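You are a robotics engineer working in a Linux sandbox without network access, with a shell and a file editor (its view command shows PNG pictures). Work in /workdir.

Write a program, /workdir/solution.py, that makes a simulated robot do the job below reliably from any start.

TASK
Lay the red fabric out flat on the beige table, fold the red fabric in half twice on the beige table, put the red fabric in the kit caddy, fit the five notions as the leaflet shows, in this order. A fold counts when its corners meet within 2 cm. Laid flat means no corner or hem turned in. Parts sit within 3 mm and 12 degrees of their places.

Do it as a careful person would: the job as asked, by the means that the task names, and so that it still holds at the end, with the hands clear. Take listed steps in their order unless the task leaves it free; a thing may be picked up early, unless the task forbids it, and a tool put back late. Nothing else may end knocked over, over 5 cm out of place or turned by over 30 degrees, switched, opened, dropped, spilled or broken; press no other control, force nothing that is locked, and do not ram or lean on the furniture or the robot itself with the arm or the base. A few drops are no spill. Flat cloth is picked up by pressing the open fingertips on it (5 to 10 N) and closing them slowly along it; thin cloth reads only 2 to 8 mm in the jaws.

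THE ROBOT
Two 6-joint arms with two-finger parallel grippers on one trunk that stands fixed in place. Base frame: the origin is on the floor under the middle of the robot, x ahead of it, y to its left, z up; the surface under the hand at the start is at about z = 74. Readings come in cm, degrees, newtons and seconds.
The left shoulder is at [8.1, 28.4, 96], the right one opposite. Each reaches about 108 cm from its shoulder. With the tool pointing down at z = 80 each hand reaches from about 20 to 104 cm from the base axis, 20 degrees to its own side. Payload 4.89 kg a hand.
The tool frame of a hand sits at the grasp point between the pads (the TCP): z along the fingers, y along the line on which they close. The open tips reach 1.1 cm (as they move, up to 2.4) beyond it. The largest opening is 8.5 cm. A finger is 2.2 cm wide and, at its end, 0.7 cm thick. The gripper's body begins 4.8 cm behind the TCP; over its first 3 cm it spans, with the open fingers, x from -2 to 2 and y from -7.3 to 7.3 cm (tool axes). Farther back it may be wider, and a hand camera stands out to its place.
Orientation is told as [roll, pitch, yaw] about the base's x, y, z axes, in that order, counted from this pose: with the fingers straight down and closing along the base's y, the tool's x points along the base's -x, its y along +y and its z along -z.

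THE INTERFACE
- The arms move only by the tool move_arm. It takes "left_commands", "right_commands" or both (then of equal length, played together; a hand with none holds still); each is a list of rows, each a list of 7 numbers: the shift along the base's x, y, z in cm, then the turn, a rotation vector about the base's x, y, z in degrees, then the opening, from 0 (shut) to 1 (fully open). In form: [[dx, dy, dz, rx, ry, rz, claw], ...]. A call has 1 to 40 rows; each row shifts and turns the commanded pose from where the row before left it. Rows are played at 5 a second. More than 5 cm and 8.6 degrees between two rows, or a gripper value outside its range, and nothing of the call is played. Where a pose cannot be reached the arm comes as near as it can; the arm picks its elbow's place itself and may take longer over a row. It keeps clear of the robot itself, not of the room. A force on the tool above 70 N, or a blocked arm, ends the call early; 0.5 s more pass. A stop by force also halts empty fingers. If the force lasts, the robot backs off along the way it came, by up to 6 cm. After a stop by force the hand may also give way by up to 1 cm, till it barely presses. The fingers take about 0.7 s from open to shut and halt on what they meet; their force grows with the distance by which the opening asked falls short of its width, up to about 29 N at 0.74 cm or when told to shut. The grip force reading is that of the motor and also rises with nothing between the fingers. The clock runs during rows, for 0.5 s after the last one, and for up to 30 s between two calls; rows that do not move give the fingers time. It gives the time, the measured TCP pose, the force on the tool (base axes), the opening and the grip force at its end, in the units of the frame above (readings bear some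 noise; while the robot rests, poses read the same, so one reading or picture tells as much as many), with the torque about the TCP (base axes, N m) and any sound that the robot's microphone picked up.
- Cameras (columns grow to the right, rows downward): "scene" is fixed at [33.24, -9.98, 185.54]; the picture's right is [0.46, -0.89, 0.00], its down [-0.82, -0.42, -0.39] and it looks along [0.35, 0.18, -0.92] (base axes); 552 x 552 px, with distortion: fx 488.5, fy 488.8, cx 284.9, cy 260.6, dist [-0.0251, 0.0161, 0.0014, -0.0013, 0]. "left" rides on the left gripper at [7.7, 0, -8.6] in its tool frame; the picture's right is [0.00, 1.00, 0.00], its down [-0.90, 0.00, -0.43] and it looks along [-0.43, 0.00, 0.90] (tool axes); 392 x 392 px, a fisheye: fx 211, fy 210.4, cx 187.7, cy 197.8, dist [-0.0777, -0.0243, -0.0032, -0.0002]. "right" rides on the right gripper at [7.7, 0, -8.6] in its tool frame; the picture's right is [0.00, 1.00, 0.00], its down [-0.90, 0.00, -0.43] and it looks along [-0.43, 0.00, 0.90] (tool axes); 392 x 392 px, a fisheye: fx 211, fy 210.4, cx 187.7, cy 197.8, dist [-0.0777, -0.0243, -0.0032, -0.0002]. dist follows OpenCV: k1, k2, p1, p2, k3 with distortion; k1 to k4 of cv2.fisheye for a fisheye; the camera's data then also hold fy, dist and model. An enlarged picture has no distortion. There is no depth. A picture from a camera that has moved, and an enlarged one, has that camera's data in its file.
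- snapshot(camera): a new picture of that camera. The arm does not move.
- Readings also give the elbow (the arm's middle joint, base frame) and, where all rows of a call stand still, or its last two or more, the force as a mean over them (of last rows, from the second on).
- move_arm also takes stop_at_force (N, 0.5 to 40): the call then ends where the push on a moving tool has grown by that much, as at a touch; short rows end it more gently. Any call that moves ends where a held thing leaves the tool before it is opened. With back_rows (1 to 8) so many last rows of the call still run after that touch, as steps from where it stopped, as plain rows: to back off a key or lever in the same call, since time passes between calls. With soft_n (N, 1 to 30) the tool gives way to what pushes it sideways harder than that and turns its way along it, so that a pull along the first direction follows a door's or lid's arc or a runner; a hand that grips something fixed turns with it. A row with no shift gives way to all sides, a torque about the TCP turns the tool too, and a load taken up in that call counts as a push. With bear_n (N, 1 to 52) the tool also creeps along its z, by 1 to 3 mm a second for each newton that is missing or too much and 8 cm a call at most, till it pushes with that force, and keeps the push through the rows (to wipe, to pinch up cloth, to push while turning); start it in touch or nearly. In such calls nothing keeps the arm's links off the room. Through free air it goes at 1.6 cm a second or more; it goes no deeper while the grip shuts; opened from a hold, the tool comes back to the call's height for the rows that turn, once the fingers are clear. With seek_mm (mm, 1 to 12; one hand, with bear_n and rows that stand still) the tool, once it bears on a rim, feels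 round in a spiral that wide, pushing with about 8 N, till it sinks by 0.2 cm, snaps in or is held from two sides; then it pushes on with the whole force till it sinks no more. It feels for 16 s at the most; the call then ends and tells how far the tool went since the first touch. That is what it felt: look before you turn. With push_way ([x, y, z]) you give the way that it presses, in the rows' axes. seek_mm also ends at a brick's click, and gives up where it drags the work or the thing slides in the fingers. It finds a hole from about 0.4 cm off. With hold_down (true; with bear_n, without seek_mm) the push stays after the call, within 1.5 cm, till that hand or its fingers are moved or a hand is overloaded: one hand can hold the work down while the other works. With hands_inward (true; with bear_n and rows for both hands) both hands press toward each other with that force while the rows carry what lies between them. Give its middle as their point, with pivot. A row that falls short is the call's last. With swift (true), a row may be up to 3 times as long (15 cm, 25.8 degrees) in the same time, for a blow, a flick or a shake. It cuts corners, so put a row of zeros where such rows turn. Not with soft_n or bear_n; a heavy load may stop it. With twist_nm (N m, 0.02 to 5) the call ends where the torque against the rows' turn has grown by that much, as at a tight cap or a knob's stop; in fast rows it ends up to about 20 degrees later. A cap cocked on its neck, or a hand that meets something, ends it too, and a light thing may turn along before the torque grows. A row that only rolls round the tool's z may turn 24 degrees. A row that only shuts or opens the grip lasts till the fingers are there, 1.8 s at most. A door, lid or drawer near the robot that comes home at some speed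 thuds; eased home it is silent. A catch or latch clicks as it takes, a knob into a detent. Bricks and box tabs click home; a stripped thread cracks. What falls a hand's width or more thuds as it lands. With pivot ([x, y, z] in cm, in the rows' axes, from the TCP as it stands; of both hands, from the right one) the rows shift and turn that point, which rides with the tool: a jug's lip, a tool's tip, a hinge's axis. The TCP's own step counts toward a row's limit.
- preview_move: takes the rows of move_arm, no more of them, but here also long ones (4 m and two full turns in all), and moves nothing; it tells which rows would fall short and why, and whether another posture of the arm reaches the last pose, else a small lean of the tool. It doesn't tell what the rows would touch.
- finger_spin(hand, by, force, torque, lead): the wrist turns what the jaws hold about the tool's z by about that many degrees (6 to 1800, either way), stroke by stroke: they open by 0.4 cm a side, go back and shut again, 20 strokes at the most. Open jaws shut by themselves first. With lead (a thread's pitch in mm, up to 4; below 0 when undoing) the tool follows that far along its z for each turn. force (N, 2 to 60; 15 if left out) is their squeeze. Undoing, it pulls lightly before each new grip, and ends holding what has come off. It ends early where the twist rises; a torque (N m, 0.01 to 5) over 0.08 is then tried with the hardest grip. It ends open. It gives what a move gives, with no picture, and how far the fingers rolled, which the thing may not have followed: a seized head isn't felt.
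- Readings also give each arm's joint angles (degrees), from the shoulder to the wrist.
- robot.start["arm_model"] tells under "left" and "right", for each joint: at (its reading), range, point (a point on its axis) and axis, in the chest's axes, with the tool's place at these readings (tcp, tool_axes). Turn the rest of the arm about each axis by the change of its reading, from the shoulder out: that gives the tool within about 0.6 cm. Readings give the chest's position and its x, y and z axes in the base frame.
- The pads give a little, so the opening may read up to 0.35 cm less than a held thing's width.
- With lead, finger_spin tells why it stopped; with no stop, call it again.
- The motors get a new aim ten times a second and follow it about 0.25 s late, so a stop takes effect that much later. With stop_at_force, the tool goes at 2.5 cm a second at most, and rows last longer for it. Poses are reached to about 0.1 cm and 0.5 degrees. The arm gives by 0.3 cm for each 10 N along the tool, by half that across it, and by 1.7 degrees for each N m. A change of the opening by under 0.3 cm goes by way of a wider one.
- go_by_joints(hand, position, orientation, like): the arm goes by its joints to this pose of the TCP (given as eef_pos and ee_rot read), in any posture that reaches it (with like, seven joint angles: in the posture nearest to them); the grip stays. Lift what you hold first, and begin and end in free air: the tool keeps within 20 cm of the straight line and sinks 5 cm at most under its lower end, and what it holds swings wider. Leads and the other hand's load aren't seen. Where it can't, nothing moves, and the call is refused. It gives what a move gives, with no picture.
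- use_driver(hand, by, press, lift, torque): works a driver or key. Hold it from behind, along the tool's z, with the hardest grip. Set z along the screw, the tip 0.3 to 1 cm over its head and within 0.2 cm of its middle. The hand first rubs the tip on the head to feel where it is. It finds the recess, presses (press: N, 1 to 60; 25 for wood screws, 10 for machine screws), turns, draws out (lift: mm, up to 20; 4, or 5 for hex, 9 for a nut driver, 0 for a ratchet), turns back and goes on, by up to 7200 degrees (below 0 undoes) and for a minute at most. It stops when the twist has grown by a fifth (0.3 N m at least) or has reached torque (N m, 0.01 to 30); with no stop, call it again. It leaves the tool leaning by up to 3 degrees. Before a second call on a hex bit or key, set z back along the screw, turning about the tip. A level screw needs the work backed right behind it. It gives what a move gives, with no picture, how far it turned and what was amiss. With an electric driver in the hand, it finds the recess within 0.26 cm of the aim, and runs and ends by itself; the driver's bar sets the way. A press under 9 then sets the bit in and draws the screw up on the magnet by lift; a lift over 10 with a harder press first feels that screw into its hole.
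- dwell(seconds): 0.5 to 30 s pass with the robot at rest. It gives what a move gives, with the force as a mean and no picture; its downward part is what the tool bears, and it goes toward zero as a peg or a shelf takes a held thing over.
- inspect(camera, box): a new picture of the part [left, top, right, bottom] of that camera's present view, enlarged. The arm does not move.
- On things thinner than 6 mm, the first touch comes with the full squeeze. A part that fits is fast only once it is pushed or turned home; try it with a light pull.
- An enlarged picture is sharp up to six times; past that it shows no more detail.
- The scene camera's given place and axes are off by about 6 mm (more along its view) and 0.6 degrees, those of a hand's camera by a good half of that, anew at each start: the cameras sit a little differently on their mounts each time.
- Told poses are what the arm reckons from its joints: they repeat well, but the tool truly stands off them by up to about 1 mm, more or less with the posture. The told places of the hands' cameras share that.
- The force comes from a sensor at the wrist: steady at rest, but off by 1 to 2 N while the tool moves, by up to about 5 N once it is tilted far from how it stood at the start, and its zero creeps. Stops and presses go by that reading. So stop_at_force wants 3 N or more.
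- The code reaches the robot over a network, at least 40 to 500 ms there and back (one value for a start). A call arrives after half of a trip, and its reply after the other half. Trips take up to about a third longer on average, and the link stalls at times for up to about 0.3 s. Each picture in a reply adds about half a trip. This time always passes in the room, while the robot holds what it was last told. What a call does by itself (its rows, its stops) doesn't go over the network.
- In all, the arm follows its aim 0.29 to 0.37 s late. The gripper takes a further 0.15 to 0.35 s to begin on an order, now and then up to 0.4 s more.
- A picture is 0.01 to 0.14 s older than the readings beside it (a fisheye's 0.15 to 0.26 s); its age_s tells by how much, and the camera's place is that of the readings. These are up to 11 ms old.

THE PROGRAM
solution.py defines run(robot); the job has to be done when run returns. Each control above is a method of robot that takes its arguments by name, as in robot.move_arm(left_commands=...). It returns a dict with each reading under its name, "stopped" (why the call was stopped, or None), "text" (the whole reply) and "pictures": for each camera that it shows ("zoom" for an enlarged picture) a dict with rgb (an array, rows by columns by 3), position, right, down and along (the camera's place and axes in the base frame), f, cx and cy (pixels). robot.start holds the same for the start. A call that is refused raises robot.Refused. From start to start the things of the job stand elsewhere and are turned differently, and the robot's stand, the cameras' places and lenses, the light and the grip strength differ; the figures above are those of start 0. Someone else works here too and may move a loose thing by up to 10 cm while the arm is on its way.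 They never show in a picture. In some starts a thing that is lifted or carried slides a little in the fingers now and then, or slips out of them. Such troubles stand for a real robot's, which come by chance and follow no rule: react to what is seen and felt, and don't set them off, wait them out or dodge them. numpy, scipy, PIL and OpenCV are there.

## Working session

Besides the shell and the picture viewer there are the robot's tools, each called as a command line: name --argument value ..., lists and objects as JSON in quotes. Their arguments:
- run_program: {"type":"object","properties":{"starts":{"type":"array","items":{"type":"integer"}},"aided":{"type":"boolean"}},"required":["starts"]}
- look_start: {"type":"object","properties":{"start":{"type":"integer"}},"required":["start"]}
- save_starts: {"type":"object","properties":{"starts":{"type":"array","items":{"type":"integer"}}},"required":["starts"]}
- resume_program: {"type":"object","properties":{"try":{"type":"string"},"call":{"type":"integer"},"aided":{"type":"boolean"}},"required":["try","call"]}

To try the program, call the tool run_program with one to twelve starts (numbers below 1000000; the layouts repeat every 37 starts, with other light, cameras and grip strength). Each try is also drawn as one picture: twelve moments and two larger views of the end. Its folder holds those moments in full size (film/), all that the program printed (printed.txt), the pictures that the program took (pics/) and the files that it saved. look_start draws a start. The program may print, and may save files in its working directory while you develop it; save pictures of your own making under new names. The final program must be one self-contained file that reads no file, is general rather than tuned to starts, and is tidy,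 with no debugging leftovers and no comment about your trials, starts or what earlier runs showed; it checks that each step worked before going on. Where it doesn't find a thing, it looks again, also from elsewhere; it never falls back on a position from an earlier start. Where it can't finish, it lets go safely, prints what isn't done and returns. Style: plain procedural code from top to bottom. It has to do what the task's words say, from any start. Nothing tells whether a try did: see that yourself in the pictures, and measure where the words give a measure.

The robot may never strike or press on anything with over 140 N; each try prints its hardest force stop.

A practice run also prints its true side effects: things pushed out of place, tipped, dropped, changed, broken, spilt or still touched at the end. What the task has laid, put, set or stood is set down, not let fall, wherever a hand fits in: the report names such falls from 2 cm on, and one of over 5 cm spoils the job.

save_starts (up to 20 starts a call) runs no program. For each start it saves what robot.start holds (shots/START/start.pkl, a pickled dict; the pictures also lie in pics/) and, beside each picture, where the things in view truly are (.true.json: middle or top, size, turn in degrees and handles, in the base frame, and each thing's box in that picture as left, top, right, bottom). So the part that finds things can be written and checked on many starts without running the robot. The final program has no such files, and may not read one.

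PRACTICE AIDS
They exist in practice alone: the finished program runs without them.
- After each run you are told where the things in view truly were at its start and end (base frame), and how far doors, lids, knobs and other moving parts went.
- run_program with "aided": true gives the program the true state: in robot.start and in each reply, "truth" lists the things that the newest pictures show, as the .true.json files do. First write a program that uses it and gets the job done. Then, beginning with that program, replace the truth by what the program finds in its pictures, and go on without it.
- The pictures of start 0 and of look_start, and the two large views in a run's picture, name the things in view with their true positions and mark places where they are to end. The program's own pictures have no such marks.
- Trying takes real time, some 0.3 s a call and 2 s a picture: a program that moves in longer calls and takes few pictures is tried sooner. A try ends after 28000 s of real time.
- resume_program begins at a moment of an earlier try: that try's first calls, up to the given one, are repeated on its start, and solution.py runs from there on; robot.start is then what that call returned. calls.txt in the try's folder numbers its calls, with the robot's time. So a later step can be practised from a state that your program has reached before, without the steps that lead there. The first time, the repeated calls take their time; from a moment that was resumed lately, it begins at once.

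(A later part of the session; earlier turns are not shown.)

View /workdir/v/a.png

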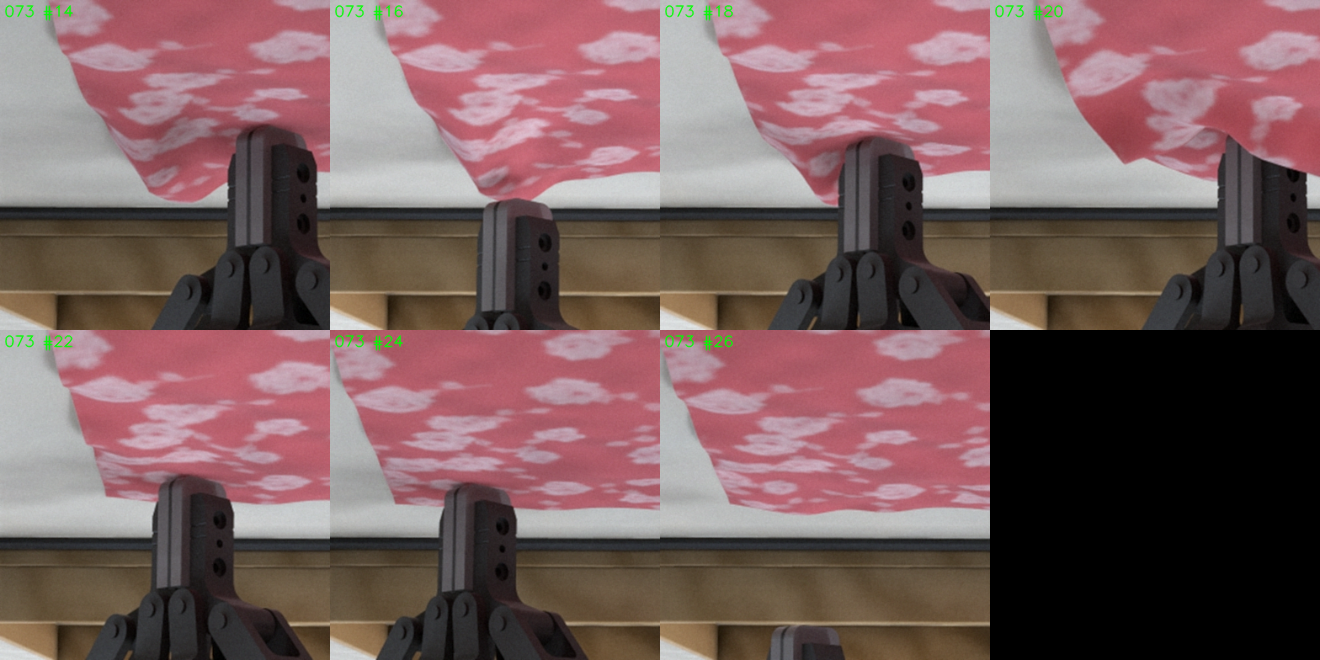

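```bash
cd /workdir && wc -l src/*.py && cat src/a_base.py src/b_scene.py
```

```text
  262 src/a_base.py
  166 src/b_scene.py
  330 src/c_notions.py
  461 src/d_spread.py
  269 src/e_fold.py
   42 src/f_run.py
 1530 total
"""Lay the red fabric flat, fold it twice, put it in the kit caddy and fit the five notions.

Lengths are in cm, angles in degrees, places in the robot's base frame.
"""
import re

import cv2
import numpy as np
from scipy import ndimage
from scipy.optimize import least_squares
from scipy.spatial.transform import Rotation

HANDS = ("left", "right")
SIDE = {"left": 1, "right": -1}
TABLE = 74.0
WIDE = 8.5
UP = np.array([0.0, 0.0, 1.0])

# What the program knows so far: the robot, its last readings and the places it has found.
KNOWN = {}


# ---------------------------------------------------------------- geometry

def rpy(roll=0, pitch=0, yaw=0):
    return Rotation.from_euler("xyz", [roll, pitch, yaw], degrees=True)


def heading(angle):
    """Level unit vector (x, y) at that angle from the base's x."""
    return np.array([np.cos(np.radians(angle)), np.sin(np.radians(angle))])


def angle_of(vector):
    return float(np.degrees(np.arctan2(vector[1], vector[0])))


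def wrap(angle, period=360, middle=0):
    return (angle - middle + period / 2) % period - period / 2 + middle


def length(vector):
    return float(np.linalg.norm(vector))


def above(xy, height):
    """The point that high over the table top."""
    return np.array([xy[0], xy[1], TABLE + height])


def lean(toward, tilt, yaw):
    """Tool orientation: turned by yaw, then tilted so that the fingers point toward an angle."""
    return Rotation.from_rotvec([*(tilt * heading(toward - 90)), 0], degrees=True) * rpy(yaw=yaw)


def placed(pose, points):
    """Points given in a thing's own frame, for the thing at pose (x, y, turn)."""
    return rpy(yaw=pose[2]).apply(points) + [pose[0], pose[1], 0]


def tip_reach(gap):
    """How far the fingertips stand beyond the TCP at that opening."""
    return 2.4 - 5.7 * (1 - np.sqrt(1 - (gap / 11.4 - 0.1) ** 2))


# ---------------------------------------------------------------- moving

def position(hand):
    return np.array(KNOWN["readings"][hand + "_eef_pos"], float)


def orientation(hand):
    return rpy(*KNOWN["readings"][hand + "_ee_rot"])


def opening(hand):
    return KNOWN["readings"][hand + "_opening"]


def tilt_and_yaw(hand, turned):
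    """An orientation as a level rotation vector and a yaw that lies within the wrist's range."""
    _, _, z, w = turned.as_quat()
    yaw = wrap(np.degrees(2 * np.arctan2(z, w)), middle=-15 * SIDE[hand])
    return np.array([*(turned * rpy(yaw=-yaw)).as_rotvec(degrees=True)[:2], yaw])


def rows_through(ways, step, turn):
    """Rows from where the hands are through their waypoints, and the pose that each row ends at."""
    now = {hand: (position(hand), orientation(hand), KNOWN["gap"][hand]) for hand in ways}
    rows, poses = {hand: [] for hand in ways}, {hand: [] for hand in ways}
    for index in range(max(map(len, ways.values()))):
        legs, count = {}, 1
        for hand, way in ways.items():
            given = way[index] if index < len(way) else ()
            given = (given if isinstance(given, tuple) else (given,)) + (None,) * 3
            goal = [old if new is None else new for old, new in zip(now[hand], given)]
            first, last = (np.array([*pose[0], *tilt_and_yaw(hand, pose[1])]) for pose in (now[hand], goal))
            legs[hand] = first, last, goal[2]
            change = last - first
            needed = max(length(change[:3]) / step, (length(change[3:5]) + abs(change[5])) / turn)
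            count = max(count, int(np.ceil(needed - 1e-6)))
        for hand, (first, last, gap) in legs.items():
            for between in np.linspace(first, last, count + 1)[1:]:
                turned = Rotation.from_rotvec([*between[3:5], 0], degrees=True) * rpy(yaw=between[5])
                twist = (turned * now[hand][1].inv()).as_rotvec(degrees=True)
                rows[hand].append([*(between[:3] - now[hand][0]), *twist, gap / WIDE])
                now[hand] = (between[:3], turned, gap)
                poses[hand].append(now[hand])
    return rows, poses


def as_commands(rows):
    return {hand + "_commands": np.array(rows[hand][:40], float).tolist() for hand in rows}


def reachable(ways):
    rows, _ = rows_through(ways, step=20, turn=40)
    return "would fall short" not in KNOWN["robot"].preview_move(**as_commands(rows))["text"]


def move(ways, step=4.5, turn=8, rest=0, **options):
    """Move hands together through waypoints: a place, or a tuple (place, orientation, gap).

    What a waypoint leaves out stays as it is. Tells whether a touch that was asked for ended the move.
    """
    longest = max(map(len, ways.values()))
    ways = {hand: list(way) + [()] * (longest - len(way) + rest) for hand, way in ways.items()}
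    while any(ways.values()):
        rows, poses = rows_through(ways, step, turn)
        reply = KNOWN["readings"] = KNOWN["robot"].move_arm(**as_commands(rows), **options)
        cut = re.search(r"stopped in row (\d+)", reply["text"])
        done = int(cut.group(1)) if cut else 40
        for hand in ways:
            KNOWN["gap"][hand] = poses[hand][:done][-1][2]
        if "out of reach" in reply["text"]:
            raise RuntimeError("a pose is out of reach")
        if reply["stopped"] and "left the tool" not in reply["text"]:
            if "stop_at_force" in options:
                return True
            raise RuntimeError("an arm met something")
        ways = {hand: poses[hand][done:] for hand in poses}
    return False


def move_exactly(hand, place, turned, gap=None, step=4.5):
    move({hand: [(place, turned, gap)]}, step, rest=1)
    for _ in range(3):
        askew = np.degrees((turned * orientation(hand).inv()).magnitude())
        if length(position(hand) - place) < 0.07 and askew < 0.4:
            return
        move({hand: [(place, turned)]}, rest=1)


def outward(hand, place):
    """The angle at which a place lies from that arm's root."""
    return angle_of([place[0] - 6, place[1] - 42 * SIDE[hand]])


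def hover(hand, place, turned):
    """Take the open hand to a pose for looking; where that is too far, look from nearer by."""
    toward = outward(hand, place)
    for back in (0, 2, 4, 7, 10, 14):
        ways = {hand: [(place - [*(back * heading(toward)), 0], lean(toward, 2 * back, 0) * turned, WIDE)]}
        if reachable(ways):
            break
    move(ways, rest=2)


# ---------------------------------------------------------------- cameras

def project(picture, points):
    """Pixels (column, row) at which a picture shows these points."""
    x, y, z = np.moveaxis((np.asarray(points, float) - picture["position"]) @ picture["axes"], -1, 0)
    if picture.get("model") == "fisheye":
        radius = np.hypot(x, y) + 1e-9
        off_axis = np.minimum(np.arctan2(radius, z), 1.4)
        scale = off_axis * np.polyval([*picture["dist"][::-1], 1], off_axis ** 2) / radius
    else:
        scale = 1 / np.maximum(z, 1e-3)
    return np.stack([picture["f"] * x * scale + picture["cx"],
                     picture.get("fy", picture["f"]) * y * scale + picture["cy"]], -1)


def mounted(picture, mount):
    """The picture with its camera's told place corrected by a shift and turn in the camera's axes."""
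    told = picture.get("told", picture["position"])
    axes = np.column_stack([picture["right"], picture["down"], picture["along"]])
    turn = Rotation.from_rotvec(mount[3:], degrees=True).as_matrix()
    return dict(picture, told=told, position=told + axes @ mount[:3], axes=axes @ turn)


def note_cameras(start):
    """Remember how each hand's camera sits on its tool, and its colour cast."""
    for hand in HANDS:
        KNOWN["mount"][hand] = np.zeros(6)
        picture = mounted(start["pictures"][hand], np.zeros(6))
        to_tool = orientation(hand).inv().as_matrix()
        KNOWN["lens"][hand] = dict(picture, axes=to_tool @ picture["axes"],
                                   position=to_tool @ (picture["position"] - position(hand)))
        pixels = picture["rgb"].reshape(-1, 3).astype(float)
        top, bottom = pixels.max(1), pixels.min(1)
        grey = pixels[(top > 60) & (top < 240) & (bottom > 0.7 * top)]
        KNOWN["cast"][hand] = np.median(grey / grey.mean(1, keepdims=True), 0)


def develop(hand, picture):
    balanced = (picture["rgb"] / KNOWN["cast"][hand]).astype(np.float32)
    return dict(mounted(picture, KNOWN["mount"][hand]), colour=balanced)


def snapshot(hand):
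    return develop(hand, KNOWN["robot"].snapshot(camera=hand)["pictures"][hand])


def close_up(hand, middle, half):
    """An enlarged picture of the box that reaches by half (x, y, z) to each side of middle."""
    box = middle + np.array(half) * [[x, y, z] for x in (-1, 0, 1) for y in (-1, 0, 1) for z in (-1, 1)]
    lens = KNOWN["lens"][hand]
    pixels = project(lens, orientation(hand).inv().apply(box - position(hand)))
    size = len(lens["rgb"])
    reach = int(np.clip(np.ptp(pixels, axis=0).max() / 2, size / 12, 0.38 * size))
    column, row = np.clip((pixels.min(0) + pixels.max(0)) / 2, reach, size - reach).astype(int).tolist()
    reply = KNOWN["robot"].inspect(camera=hand, box=[column - reach, row - reach, column + reach, row + reach])
    return develop(hand, reply["pictures"]["zoom"])


def in_view(picture, points):
    """Which of the points a picture shows, leaving out the part that the hand's own fingers can hide."""
    pixels = project(picture, points)
    x, y, z = np.moveaxis((points - picture["position"]) @ picture["axes"], -1, 0)
    framed = np.all((pixels > 1) & (pixels < len(picture["rgb"]) - 2), -1)
    return framed & (y < 0.2 * z) & (np.hypot(x, y) < 1.9 * z)


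def sample(picture, values, points):
    """The values of an image that belongs to the picture, at a 2-d array of points in the room."""
    pixels = project(picture, points).astype(np.float32)
    return cv2.remap(values.astype(np.float32), pixels[..., 0], pixels[..., 1], cv2.INTER_LINEAR)


def crossing(sightings):
    """The point nearest to the lines of sight given as pairs of a picture and a point that it shows."""
    matrix, total = 0, 0
    for picture, point in sightings:
        way = point - picture["position"]
        across = np.eye(3) - np.outer(way, way) / (way @ way)
        matrix, total = matrix + across, total + across @ point
    return np.linalg.solve(matrix, total)


def grid(low, high, height, cell):
    """Points of a level rectangle: rows run along x, columns along y."""
    x, y = np.meshgrid(np.arange(low[0], high[0], cell), np.arange(low[1], high[1], cell), indexing="ij")
    return np.stack([x, y, np.full_like(x, TABLE + height)], -1)


def begin(robot):
    KNOWN.update(robot=robot, readings=robot.start, mount={}, lens={}, cast={})
    KNOWN.update(places={}, lying={}, fitted=[], heap=[], unseen=0)
    KNOWN["gap"] = {hand: min(opening(hand), WIDE) for hand in HANDS}
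    note_cameras(robot.start)


# ---------------------------------------------------------------- the table and the caddy

# The caddy's own frame: origin midway along its row of seats, x toward the tray, y along the row.
MAT_TOP = 0.3
SEAT_FLOOR = 1.2
STRIP_TOP = 2.2
TRAY_RIM = 3.7
TRAY_FLOOR = 1.1
TRAY_MIDDLE = 14.6
HALF_WIDTH = 13.7

# In the leaflet's order. seat: place along the row; grip: height of the fingertips on it; tint: hue, hue range
# and least saturation of the part that gives it away; area: how large that part shows; mark: how high it shows
# over the foot; seated: how high it may show over the table once fitted; barrel: its length on a pen;
# on_wood: the barrel's tint where it mirrors the caddy.
NOTIONS = {
    "tape measure": dict(seat=2.7, radius=2.5, height=2.2, grip=1.15,
                         tint=(60, 17, 0.35), area=(14, 30), mark=2.0, seated=3.45),
    "pincushion": dict(seat=9.8, radius=2.4, height=4.1, grip=1.2,
                       tint=(125, 40, 0.18), area=(0.3, 2), mark=4.0, seated=5.45),
    "chalk liner": dict(seat=-7.1, radius=0.75, height=6.0, grip=2.6, barrel=4.0, on_wood=(235, 40, 0.12),
                        tint=(217, 20, 0.3), area=(0.6, 9), mark=2.0, seated=5.0),
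    "glue pen": dict(seat=-3.0, radius=1.0, height=7.2, grip=3.4, barrel=5.0, on_wood=(297, 45, 0.17),
                     tint=(278, 34, 0.2), area=(1.2, 14), mark=2.3, seated=5.6),
    "thimble": dict(seat=-11.0, radius=1.0, height=2.3, grip=0.45,
                    tint=(47, 8.5, 0.52), area=(1.5, 7), mark=1.0, seated=3.7),
}
WOOD = (35, 10, 0.2)
TOMATO = (359, 12, 0.6)
BRASS_ON_WOOD = (37, 6, 0.76)


def outline(first, last, height):
    """Edge points along a straight outline: place, normal to its right, and 1 to mark an outline."""
    points = np.linspace(above(first, height), above(last, height), int(2 * length(np.subtract(last, first))))
    normal = [*heading(angle_of(np.subtract(last, first)) - 90), 0]
    return np.hstack([points, np.tile([*normal, 1], (len(points), 1))])


def caddy_edges(hidden):
    edges = [outline((-4, 13), (-4, -13), STRIP_TOP),
             outline((-3.5, -HALF_WIDTH), (3, -HALF_WIDTH), STRIP_TOP),
             outline((3, HALF_WIDTH), (-3.5, HALF_WIDTH), STRIP_TOP)]
    for name, notion in NOTIONS.items():
        if name not in ("thimble", *hidden, *KNOWN["fitted"]):
            spokes = np.array([[*heading(angle), 0] for angle in range(0, 360, 12)])
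            rim = above((0, notion["seat"]), STRIP_TOP) + (notion["radius"] + 0.04) * spokes
            edges.append(np.hstack([rim, -spokes, np.zeros((len(rim), 1))]))
    return np.vstack(edges)


def table_edges():
    return np.vstack([outline((0, 40), (0, 1), 0), outline((1, 0), (35, 0), 0)])


def match_edges(picture, edges, pose, span):
    """Where, within span of each edge point, the picture darkens most steeply."""
    points, normals = placed(pose, edges[:, :3]), rpy(yaw=pose[2]).apply(edges[:, 3:6])
    steps = np.arange(-span - 0.3, span + 0.3, 0.02)
    profiles = sample(picture, picture["colour"].mean(-1), points[:, None] + steps[:, None] * normals[:, None])
    fall = -ndimage.gaussian_filter1d(profiles, 3 + 3 * span, order=1) * (abs(steps) < span) / 0.02
    offset = steps[fall.argmax(1)]
    side_shows = (edges[:, 6] > 0) & (np.sum((picture["position"] - points) * normals, 1) > 0)
    good = in_view(picture, points) & ~side_shows & (fall.max(1) > 15) & (abs(offset) < span - 0.03)
    found = points + offset[:, None] * normals
    pixels = project(picture, found)
    across = (project(picture, found + 0.1 * np.cross(UP, normals)) - pixels) @ [[0, 1], [-1, 0]]
    across /= np.linalg.norm(across, axis=1, keepdims=True) + 1e-9
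    return edges[good, :3], pixels[good], across[good]


def fit_edges(pictures, edges, pose, mount, spans, calibrate=False):
    """Refine a thing's pose, and on request the camera's mount, till its edges lie on those seen.

    Gives the pose, the mount and the share of edge points in view that fit.
    """
    def misses(guess, matches):
        seen = [np.sum((project(mounted(picture, guess[3:]), placed(guess, points)) - pixels) * across, 1)
                for picture, (points, pixels, across) in zip(pictures, matches) if len(points)]
        return np.concatenate([*seen, guess[:3] - pose, (guess[3:] - mount) * (1 if calibrate else 1000)])

    guess = np.array([*pose, *mount], float)
    for span in spans:
        matches = [match_edges(mounted(picture, guess[3:]), edges, guess, span) for picture in pictures]
        guess = least_squares(misses, guess, args=(matches,), loss="cauchy", f_scale=2 * span).x
    shown = sum(in_view(picture, placed(guess, edges[:, :3])).sum() for picture in pictures)
    return guess[:3], guess[3:], np.sum(abs(misses(guess, matches)[:-9]) < 1) / max(shown, 50)


def tinted(colour, tint):
    """Which pixels have that tint."""
    hue, saturation, value = cv2.split(cv2.cvtColor(cv2.GaussianBlur(colour, (0, 0), 1), cv2.COLOR_RGB2HSV))
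    return (abs(wrap(hue - tint[0])) < tint[1]) & (saturation > tint[2]) & (saturation * value > 10)


def largest_patch(mask):
    labels, count = ndimage.label(mask)
    return labels == 1 + np.argmax(np.bincount(labels.ravel())[1:]) if count else mask


def spot_caddy(picture):
    """The caddy's rough pose from the largest patch of wood, or None."""
    points = grid((30, -30), (125, 95), STRIP_TOP + 0.5, 0.25)
    wood = ndimage.binary_fill_holes(tinted(sample(picture, picture["colour"], points), WOOD))
    patch = points[largest_patch(ndimage.binary_opening(wood, np.ones((17, 17))))]
    if len(patch) < 150 / 0.25 ** 2:
        return None
    turn = wrap(cv2.minAreaRect(patch[:, :2].astype(np.float32))[2], 90)
    low, high = np.percentile(rpy(yaw=-turn).apply(patch), (2, 98), axis=0)
    if abs(high[1] - low[1] - 1.92 * HALF_WIDTH) > 2.5:
        return None
    return np.array([*rpy(yaw=turn).apply([low[0] + 3.5, (low[1] + high[1]) / 2, 0])[:2], turn])


def find_caddy(calibrate=False, hidden=()):
    """Find the caddy with the left camera; on request, look from more sides to learn the camera's mount."""
    views = [(0, -4, 12, 90), (0, 11, 12, 90)]
    if calibrate:
        views += [(2, 10, 22, 90), (7, 0, 22, 0), (2, -8, 22, -90), (0, -11, 12, -90), (0, 4, 12, -90)]
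    lookouts = [KNOWN["caddy"][:2] + (8, 0)] if "caddy" in KNOWN else []
    for lookout in (*lookouts, (66, 32), (78, 30), (58, 45), (62, 15), (84, 38), (74, 20)):
        hover("left", above(lookout, 30), rpy())
        pose = spot_caddy(snapshot("left"))
        if pose is None:
            continue
        pictures = []
        for x, y, height, yaw in views:
            hover("left", placed(pose, above((x, y), height)), rpy(yaw=pose[2] + yaw))
            middle, half = ((0, 6.5 * np.sign(y)), 7.5) if height < 15 else ((0, 0), 12)
            pictures.append(close_up("left", placed(pose, above(middle, STRIP_TOP)), (4, half, 0)))
        pose, mount, share = fit_edges(pictures, caddy_edges(hidden), pose, KNOWN["mount"]["left"],
                                       (1.4, 1.0, 0.6, 0.3, 0.2), calibrate)
        if share > 0.55:
            KNOWN["caddy"], KNOWN["mount"]["left"] = pose, mount
            return
    raise RuntimeError("the caddy wasn't found")


def spot_table_corner(picture):
    """Rough place of the table's front right corner: where the picture first turns bright for good."""
    points = grid(picture["position"][:2] - (40, 45), picture["position"][:2] + (25, 15), 0, 0.25)
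    light = np.log(sample(picture, picture["colour"][..., 0], points) + 10)
    corner = []
    for axis in (0, 1):
        rise = ndimage.gaussian_filter1d(light, 1.5, axis, order=1) * in_view(picture, points)
        corner.append(points[0, 0, axis] + 0.25 * np.argmax(np.clip(rise, -0.05, 0.05).sum(1 - axis)))
    return np.array([*corner, 0])


def find_table():
    """Find the table's front and right edges, and learn the right camera's mount from them."""
    views = [((18, 12), 24, 0), ((12, 18), 22, 80), ((8, 14), 12, 80), ((8, 2), 22, -90), ((2, 4), 12, -150)]
    for lookout in ((0, -62), (6, -52), (-8, -70)):
        hover("right", above(KNOWN["caddy"][:2] + lookout, 30), rpy())
        pose = spot_table_corner(snapshot("right"))
        pictures = []
        for offset, height, yaw in views:
            hover("right", above(pose[:2] + offset, height), rpy(yaw=yaw))
            pictures.append(snapshot("right"))
        pose, mount, share = fit_edges(pictures, table_edges(), pose, np.zeros(6), (2, 1.2, 0.6, 0.3), True)
        if share > 0.7:
            KNOWN["table"], KNOWN["mount"]["right"] = pose[:2], mount
            return
    raise RuntimeError("the table's corner wasn't found")
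```

```bash
cd /workdir && cat src/d_spread.py
```

```text
# ---------------------------------------------------------------- seeing the fabric

LONG, SHORT = 46.0, 30.0
BLUR = 0.12  # how far the outline seen lies outside the true one
PRESS = 0.15  # how much deeper than a touch the fingertips go to press with about 6 N
LANE = 28.0  # from the table's right edge to the middle of the free part of its top
DANGLE_X = 66.0  # fabric that hangs this far from the trunk leaves a hand room to come at it from the side


def on_table(x, y, height=0):
    """A point told from the table's front right corner."""
    return above(KNOWN["table"] + (x, y), height)


def other(hand):
    return HANDS[hand == "left"]


def rise(hand, height):
    """The waypoint that lifts a hand to at least that height."""
    return eased(hand, above(position(hand), max(position(hand)[2] - TABLE, height)), orientation(hand))


def stand_by(hand):
    """The way that takes a hand up and out of the other one's view."""
    return [rise(hand, 16), (on_table(12, LANE + 7 + 43 * SIDE[hand], 30), rpy(), WIDE)]


def fabric_patch(picture, points):
    """Which of a 2-d array of points show the fabric."""
    red, green, blue = cv2.split(cv2.GaussianBlur(sample(picture, picture["rgb"], points), (0, 0), 1))
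    pink = ((red + blue) / 2 - green > 0.035 * red + 2) & (red > blue)
    return largest_patch(ndimage.binary_opening(pink, iterations=2))


def fabric_outline(picture, low, high, height):
    """The fabric's outline within a rectangle, counterclockwise with a point each 0.25 cm; or None."""
    points = grid(low, high, height, 0.1)
    patch = fabric_patch(picture, points).astype(np.uint8)
    patch = cv2.morphologyEx(patch, cv2.MORPH_CLOSE, cv2.getStructuringElement(cv2.MORPH_ELLIPSE, (35, 35)))
    contours, _ = cv2.findContours(patch, cv2.RETR_EXTERNAL, cv2.CHAIN_APPROX_NONE)
    if not contours or cv2.contourArea(contours[0]) < 60 / 0.1 ** 2:
        return None
    line = ndimage.gaussian_filter1d(points[0, 0, :2] + 0.1 * contours[0][:, 0, ::-1], 1.5, 0, mode="wrap")
    run = np.concatenate([[0], np.cumsum(np.linalg.norm(np.diff(line, axis=0), axis=1))])
    return np.column_stack([np.interp(np.arange(0, run[-1], 0.25), run, values) for values in line.T])


def look_at_fabric():
    """The fabric's outline, seen from over the table; from elsewhere too if it is missing or washed out."""
    seen = []
    for hand, y in (("right", LANE - 2), ("left", LANE + 8), ("right", LANE - 15)):
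        move({other(hand): stand_by(other(hand)), hand: [rise(hand, 16)]})
        hover(hand, on_table(22, y, 30), rpy())
        picture = snapshot(hand)
        line = fabric_outline(picture, on_table(-8, -8), on_table(48, 66), 0.3)
        if line is not None:
            rim = sample(picture, picture["rgb"][..., 0], np.array([[above(point, 0.3) for point in line]]))
            seen.append((np.mean(rim > 253), picture, line))
            if seen[-1][0] < 0.1 or len(seen) > 1:
                break
    if not seen:
        raise RuntimeError("the fabric wasn't found")
    _, KNOWN["view"], line = min(seen, key=lambda view: view[0])
    return line


def area_of(line):
    return cv2.contourArea(line.astype(np.float32))


def depth_in(line, point):
    """How far inside an outline a point lies; below zero, outside."""
    return cv2.pointPolygonTest(line.astype(np.float32), point.tolist(), True)


def box_of(line, along):
    """The rectangle that fits an outline: middle, and direction, length and width of the axis nearest along."""
    chords = (np.roll(line, -24, 0) - line) @ [1, 1j]
    turn = wrap(np.degrees(np.angle(np.sum(chords ** 4))) / 4, 90, along)
    axes = np.array([heading(turn), heading(turn + 90)])
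    low = np.array([np.median(values[values < values.min() + 2]) for values in axes @ line.T])
    high = np.array([np.median(values[values > values.max() - 2]) for values in axes @ line.T])
    return (low + high) / 2 @ axes, turn, *(high - low - 2 * BLUR)


def tips_of(line):
    """Where an outline comes to a point: place, direction into the fabric and angle between the two edges."""
    def edges(near, far):
        ahead, behind = (np.roll(line, way * far, 0) - np.roll(line, way * near, 0) for way in (-1, 1))
        first, last = (np.degrees(np.arctan2(edge[:, 1], edge[:, 0])) for edge in (ahead, behind))
        return first, (last - first) % 360

    _, bend = edges(0, 10)
    first, angle = edges(2, 16)
    sharpest = (bend == ndimage.minimum_filter1d(bend, 17, mode="wrap")) & (bend < 150)
    return [dict(place=line[index], inward=first[index] + angle[index] / 2, angle=angle[index])
            for index in np.flatnonzero(sharpest)]


def outermost_tip(line, hand):
    """The tip that stands out most on that hand's side, the sharper the better."""
    return max(tips_of(line), key=lambda tip: SIDE[hand] * tip["place"][1] - max(tip["angle"] - 95, 0) / 6)


def square_tips(line, within):
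    return [tip for tip in tips_of(line) if abs(tip["angle"] - 90) < within]


def long_hem(line, way):
    """The two corners, by hand, of the long hem that lies free farthest along x (way 1) or against it (-1)."""
    def along_edge(tip, far):
        return abs(abs(wrap(angle_of(far["place"] - tip["place"]) - tip["inward"])) - 45) < 25

    tips = sorted(square_tips(line, 32), key=lambda tip: -tip["place"][1])
    hems = [dict(left=left, right=right) for index, left in enumerate(tips) for right in tips[index + 1:]
            if -4.5 < length(left["place"] - right["place"]) - LONG < 1.2
            and along_edge(left, right) and along_edge(right, left)
            and min(left["place"][0], right["place"][0]) > KNOWN["table"][0] - 0.5]
    return max(hems, key=lambda hem: way * (hem["left"]["place"] + hem["right"]["place"])[0], default=None)


def free_far_hem(line):
    """The far long hem, if it lies free and the fabric lies spread behind it."""
    hem = long_hem(line, 1)
    behind = hem and all(end["place"][0] > line[:, 0].mean() for end in hem.values())
    return behind and area_of(line) > 0.55 * LONG * SHORT and hem


def straight_hem(line, way):
    """Like long_hem, for fabric that lies open: told from its sides, since a corner may be bent up."""
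    middle, turn, deep, wide = box_of(line, 0)
    return {hand: dict(place=placed([*middle, turn], [way * deep / 2, side * wide / 2, 0])[:2],
                       inward=turn + angle_of((-way, -side))) for hand, side in SIDE.items()}


def heap_points(line):
    """Points that lie well inside the fabric's outline."""
    points = grid(line.min(0), line.max(0), 0, 1).reshape(-1, 3)[:, :2]
    return [point for point in points if depth_in(line, point) > 3.5]


# ---------------------------------------------------------------- laying the fabric flat

def within_reach(hand, place, turned):
    return length(place + 24 * turned.apply(UP) - (6, 42 * SIDE[hand], 94)) < 89


def eased(hand, place, turned):
    """A waypoint whose tool leans outward just enough for the arm to reach it."""
    for tilt in range(0, 61, 3):
        leaning = lean(outward(hand, place), tilt, 0) * turned
        if within_reach(hand, place, leaning):
            break
    return place, leaning


def feel_ground(hand, place):
    """Lower a hand till it touches at about that place; a fold that stands up may seem a touch at first."""
    for _ in range(3):
        touched = move({hand: [place - 0.8 * UP]}, step=0.25, stop_at_force=4)
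        if position(hand)[2] < place[2] + 0.6:
            break
    return touched


def touch_down(hand, spots, yaw, gap, ground=0):
    """Bring both fingertips down on the fabric at the first spot, leaning so as to reach the others too."""
    if length((position(other(hand)) - above(spots[0], 0))[:2]) < 36 and position(other(hand))[2] > TABLE + 8:
        if not holds_fabric(other(hand)):
            move({other(hand): stand_by(other(hand))})
    for yaw, tilt in [(way, tilt) for way in (yaw, outward(hand, spots[0])) for tilt in range(0, 41, 4)]:
        turned = lean(wrap(yaw, 180, outward(hand, spots[0])), tilt, yaw)
        back = tip_reach(gap) * turned.apply(UP) + (ground + 1.1 * np.sin(np.radians(tilt))) * UP
        if all(within_reach(hand, above(spot, 5) + back, turned) for spot in spots):
            move({hand: [rise(hand, 14), (*eased(hand, above(spots[0], 12) + back, turned), gap),
                         (above(spots[0], 5) + back, turned), above(spots[0], 1.4) + back]}, rest=1)
            return feel_ground(hand, above(spots[0], 0) + back)
    return False


def holds_fabric(hand):
    return 0.095 < opening(hand) < 2


def pinch(hand, tip, inset=1.85, ground=0):
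    """Pinch a tip of the fabric up from the table. Tells whether the jaws hold it."""
    gaps = np.linspace(4, 0, 9)
    yaw = wrap(tip["inward"], 180, -90 * SIDE[hand])
    if not touch_down(hand, [tip["place"] + inset * heading(tip["inward"])], yaw, gaps[0], ground):
        return False
    pressed, turned = position(hand) - (PRESS + tip_reach(gaps[0])) * UP, orientation(hand)
    move({hand: [(pressed + tip_reach(gap) * UP, rpy(yaw=2 * (gaps[0] - gap)) * turned, gap) for gap in gaps]}, rest=4)
    move({hand: [position(hand) + 0.3 * UP, (), (), position(hand) + 3 * UP]}, step=1.5)
    if not holds_fabric(hand):
        move({hand: [(None, None, gaps[0])]}, rest=3)
    return holds_fabric(hand)


def shake(hands, swing):
    """Shake the hanging fabric back and forth, so that its folds fall out."""
    rows = [[share * swing, 0, 0, 0, 0, 0, 0] for share in (0.5, -1, 0, 1, 0, -1, 0, 1, 0, -0.5, 0, 0, 0, 0)]
    KNOWN["readings"] = KNOWN["robot"].move_arm(swift=True, **{hand + "_commands": rows for hand in hands})


def release_fabric(hands):
    """Lower what the hands hold of the fabric to the table, open them and lift them off."""
    hands = list(filter(holds_fabric, hands))
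    if hands:
        places = {hand: np.clip(position(hand), on_table(10, 5, 4), on_table(32, 52, 4)) for hand in hands}
        move({hand: [rise(hand, 5), eased(hand, places[hand], orientation(hand)), (None, None, 4.0)]
              for hand in hands}, step=3, rest=4)
        move({hand: [rise(hand, 14)] for hand in hands}, step=2)


def dangling(hand, y, height):
    """A waypoint for the one hand that carries the fabric; y counts from the lane's middle to the hand's side."""
    side = SIDE[hand]
    place = above((DANGLE_X, KNOWN["table"][1] + LANE + side * y), height)
    return eased(hand, place, lean(-25 * side, 0.6 * height, -90 * side))


def from_side(place, toward, distance):
    """The waypoint at which the open hand, nearly level and with its camera below, points at a place."""
    turned = lean(toward, 68, toward)
    return place + distance * turned.apply(UP), turned, WIDE


def lowest_tip(picture, axis, toward):
    """The lowest 3 cm of the fabric that hangs around an upright axis: their middle as seen, and their area."""
    heights, aside = np.meshgrid(np.arange(2, 48, 0.1), np.arange(-20, 20, 0.1), indexing="ij")
    points = above(axis, 0) + heights[..., None] * UP + aside[..., None] * [*heading(toward + 90), 0]
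    patch = fabric_patch(picture, points)
    if patch.sum() < 30 / 0.1 ** 2:
        raise RuntimeError("the hanging fabric wasn't seen")
    tip = largest_patch(patch & (heights < heights[patch].min() + 3))
    return points[tip].mean(0), tip.sum() * 0.1 ** 2


def catch_lowest_corner(hand):
    """Let the fabric hang from the other hand and take its lowest corner, from the side that shows it edge-on."""
    holder = other(hand)
    move({hand: stand_by(hand)})
    move({holder: [rise(holder, 15), dangling(holder, 5, 35), dangling(holder, 5, 66)]})
    shake([holder], 9)
    axis, views = position(holder), []
    for toward in SIDE[hand] * np.array([-43, -115]):
        move({hand: [from_side(above(axis, 20), toward, 22)]}, rest=3)
        picture = snapshot(hand)
        views.append((picture, *lowest_tip(picture, axis, toward), toward))
    tip = crossing(view[:2] for view in views)
    toward = min(views, key=lambda view: view[2])[3]
    move({hand: [from_side(tip, toward, 16), from_side(tip, toward, 6)]})
    shut = [(None, None, gap) for gap in np.linspace(WIDE, 0, 9)]
    move({hand: [from_side(tip, toward, 0.3), *shut]}, step=1.2, rest=4)
    return holds_fabric(hand)


def look_past_holder(hand):
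    """The fabric's outline as this hand sees it while the other one holds on; or None."""
    move({hand: [rise(hand, 14)]})
    hover(hand, on_table(20, LANE + 13 * SIDE[hand], 26), rpy())
    return fabric_outline(snapshot(hand), on_table(-2, -2), on_table(46, 60), 0.3)


def hem_end(line, hand):
    """Of the two corners that trail behind a diagonal, at best the one that a long hem joins to the other hand."""
    held = position(other(hand))[:2]
    tips = [tip for tip in square_tips(line, 20) if tip["place"][0] < held[0] - 10 and length(tip["place"] - held) > 24]
    return min(tips, key=lambda tip: (length(tip["place"] - held) < 31, tip["place"][0]), default=None)


def pinch_hem_end(hand):
    for inset in (1.85, 2.25, 2.65):
        line = look_past_holder(hand)
        tip = line is not None and hem_end(line, hand)
        if not tip or not holds_fabric(other(hand)):
            return False
        if pinch(hand, tip, inset):
            return True
    return False


def held_apart(span, yaw, *way):
    """Waypoints of the two hands as they carry the fabric between them through pairs of x and height."""
    return {hand: [eased(hand, on_table(x, LANE + side * span / 2, height), rpy(yaw=-yaw * side)) for x, height in way]
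            for hand, side in SIDE.items()}


def hang_between_hands(span, yaw):
    """Lift the fabric by two tips and draw it nearly taut. Gives the distance between the hands, or 0."""
    slack = min(length(position("left") - position("right")) - 2, span - 7)
    move({hand: [rise(hand, 24)] for hand in HANDS})
    move(held_apart(slack, yaw, (14, 36)), rest=2)
    if move(held_apart(span, yaw, (14, 36)), step=0.4, stop_at_force=3.5):
        span = length(position("left") - position("right")) - 1
        move(held_apart(span, yaw, (14, 36)))
    return span if all(map(holds_fabric, HANDS)) else 0


def let_hem_fall(hand):
    away = position(hand) + (-1, 3 * SIDE[hand], 2)
    move({hand: [(None, None, 3.0)]}, rest=4)
    move({hand: [away]}, step=0.8)
    move({hand: [rise(hand, 14)]}, step=2.5)


def lay_over_edge(hand):
    """Draw the fabric by a long hem toward the robot and let that hem hang free over the table's edge.

    The hand named lets go only once the other one has seen the fabric lie open; else it draws it back onto the table.
    """
    span = hang_between_hands(LONG - 3, 45)
    if span > LONG - 9:
        shake(HANDS, 8)
        move(held_apart(span, 45, (36, 35), (34, 31), (24, 27), (12, 20), (3, 9), (-0.5, 4), (-1.5, 2.7)), step=2)
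        let_hem_fall(other(hand))
        line = look_past_holder(other(hand))
        if line is not None and free_far_hem(line):
            let_hem_fall(hand)
        else:
            move({hand: [eased(hand, on_table(15, LANE + 14 * SIDE[hand], 7), orientation(hand))]}, step=1.5)


def take_diagonal(hand):
    """Let go with this hand and take the corner that hangs farthest from the other. Gives their distance, or 0."""
    move({hand: [(None, None, WIDE)]}, rest=2)
    return catch_lowest_corner(hand) and hang_between_hands(np.hypot(LONG, SHORT) - 6, 90)


def take_hem_end(hand, span):
    """Change over from a diagonal to a long hem with this hand. Tells whether both hands hold on.

    Laid down by the diagonal between the hands, the fabric shows its other two corners.
    """
    shake(HANDS, 8)
    move(held_apart(span, 90, (-3, 32), (-3, 18), (9, 7), (29, 5)), step=3)
    release_fabric([hand])
    return pinch_hem_end(hand)


def open_out(line, hand):
    """Take the fabric up and try to lay it down open, its near hem over the table's edge."""
    hem = area_of(line) > 0.7 * LONG * SHORT and long_hem(line, -1)
    if pinch(hand, hem[hand] if hem else outermost_tip(line, hand)) and hem and pinch(other(hand), hem[other(hand)]):
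        lay_over_edge(hand)
    for handover in range(5):
        hand = other(hand) if holds_fabric(hand) else hand
        if not holds_fabric(other(hand)):
            return
        span = take_diagonal(hand)
        if span and handover == 0 and not hem:
            span = take_diagonal(other(hand))  # a tip pinched from a heap is often a fold, not a corner
        if span and take_hem_end(hand, span):
            lay_over_edge(hand)


def slide(strokes, gap, turn):
    """Press on the fabric and slide it, turning it by an angle. strokes gives each hand's place, goal and yaw."""
    if not all(touch_down(hand, (place, goal), yaw, gap) for hand, (place, goal, yaw) in strokes.items()):
        raise RuntimeError("the fabric lies out of reach")
    ways = {}
    for hand, (place, goal, _) in strokes.items():
        pressed = position(hand) - PRESS * UP
        ways[hand] = [pressed, (pressed + [*(goal[:2] - place[:2]), 0], rpy(yaw=turn) * orientation(hand))]
    move(ways, step=0.8, turn=5, rest=1)
    if gap == 0:  # fabric may cling to shut jaws
        move({hand: [(position(hand) + 0.4 * UP, None, 3.0)] for hand in strokes}, rest=3)
    move({hand: [position(hand) + 4 * UP] for hand in strokes}, step=2)


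def slide_hem(hem, x, way):
    """Draw the near (way -1) or far (1) hem by both its ends till it lies square at x from the table's edge."""
    askew = angle_of(hem["left"]["place"] - hem["right"]["place"]) - 90
    middle = LANE + np.clip(-0.5 - KNOWN["table"].sum(), 0, 5.5)  # the right hand can't work close by its arm's root
    strokes = {}
    for hand in HANDS:
        inset = np.array([-3.6 * way, -2.0 * SIDE[hand], 0])
        strokes[hand] = (placed([*hem[hand]["place"], askew], inset),
                         on_table(x, middle + SIDE[hand] * LONG / 2) + inset, -45 * SIDE[hand])
    slide(strokes, 0, -askew)


def touch_corner(hand, corner, ground=0):
    """Set the shut fingers on the fabric near a corner. Gives the stroke from there to the corner, or None."""
    spots = [above(corner["place"] + inset * heading(corner["inward"]), 0) for inset in (4.2, 1.2)]
    return spots[1] - spots[0] if touch_down(hand, spots, wrap(corner["inward"] + 90, 180), 0, ground) else None


def iron(hand, corner, ground=0):
    """Stroke a corner outward and press it down. The hand stays on it."""
    stroke = touch_corner(hand, corner, ground)
    if stroke is not None:
        first, last = position(hand), position(hand) + stroke
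        move({hand: [first + 0.35 * UP, (), last + 0.35 * UP, (), last - PRESS * UP]}, step=0.5, rest=3)


def iron_hems(line, ways):
    """Iron the corners of the far (way 1) or near (-1) hem, the other hand holding a far corner down meanwhile."""
    touch_corner("left", straight_hem(line, 1)["left"])
    for hand, order in (("right", ways[::-1]), ("left", ways)):
        for way in order:
            iron(hand, straight_hem(line, way)[hand])


def lies_open(line):
    _, turn, deep, wide = box_of(line, 0)
    return abs(turn) < 20 and abs(deep - SHORT) < 1.5 and abs(wide - LONG) < 1.5 and area_of(line) > 0.98 * deep * wide


def lies_flat(line, slack=0.7):
    """Whether the fabric lies open on the table and reaches to within slack of its rectangle's four corners."""
    corners = [corner["place"] for way in (1, -1) for corner in straight_hem(line, way).values()]
    reached = all(depth_in(line, corner) > -slack for corner in corners)
    return reached and lies_open(line) and np.all(line > KNOWN["table"])


def smooth_fabric():
    """If the fabric's far hem lies free, draw all of it onto the table by that hem. Gives the outline."""
    line = look_at_fabric()
    for _ in range(2):
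        if not free_far_hem(line):
            break
        slide_hem(free_far_hem(line), SHORT + 2, 1)
        line = look_at_fabric()
        if lies_open(line):
            iron_hems(line, (1, -1))
            line = look_at_fabric()
        if lies_flat(line):
            break
    return line


def put_fabric_down():
    """Leave whatever the hands hold of the fabric lying on the free part of the table."""
    hands = list(filter(holds_fabric, HANDS))
    if len(hands) == 1:
        hand, way = hands[0], ((3, 35), (0, 58), (-8, 56), (-6, 45), (8, 22), (21, 5))
        move({other(hand): stand_by(other(hand))})
        move({hand: [rise(hand, 15), *(dangling(hand, y, height) for y, height in way)]}, step=3)
    release_fabric(hands)


def spread_fabric():
    """Lay the fabric out flat. Gives its outline."""
    for attempt, hand in enumerate(("right", "right", "left") * 4):
        try:
            put_fabric_down()
            line = smooth_fabric()
            if lies_flat(line):
                return line
            if attempt > 3 and lies_flat(line, slack=1.2):
                print("Not quite flat: the tip of a corner stays bent in. Going on with it as it is.")
                return line
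            open_out(line, hand)
        except RuntimeError as trouble:
            print(f"Spreading the fabric anew, as {trouble}.")
    put_fabric_down()
    raise RuntimeError("the fabric wouldn't lie flat")
```

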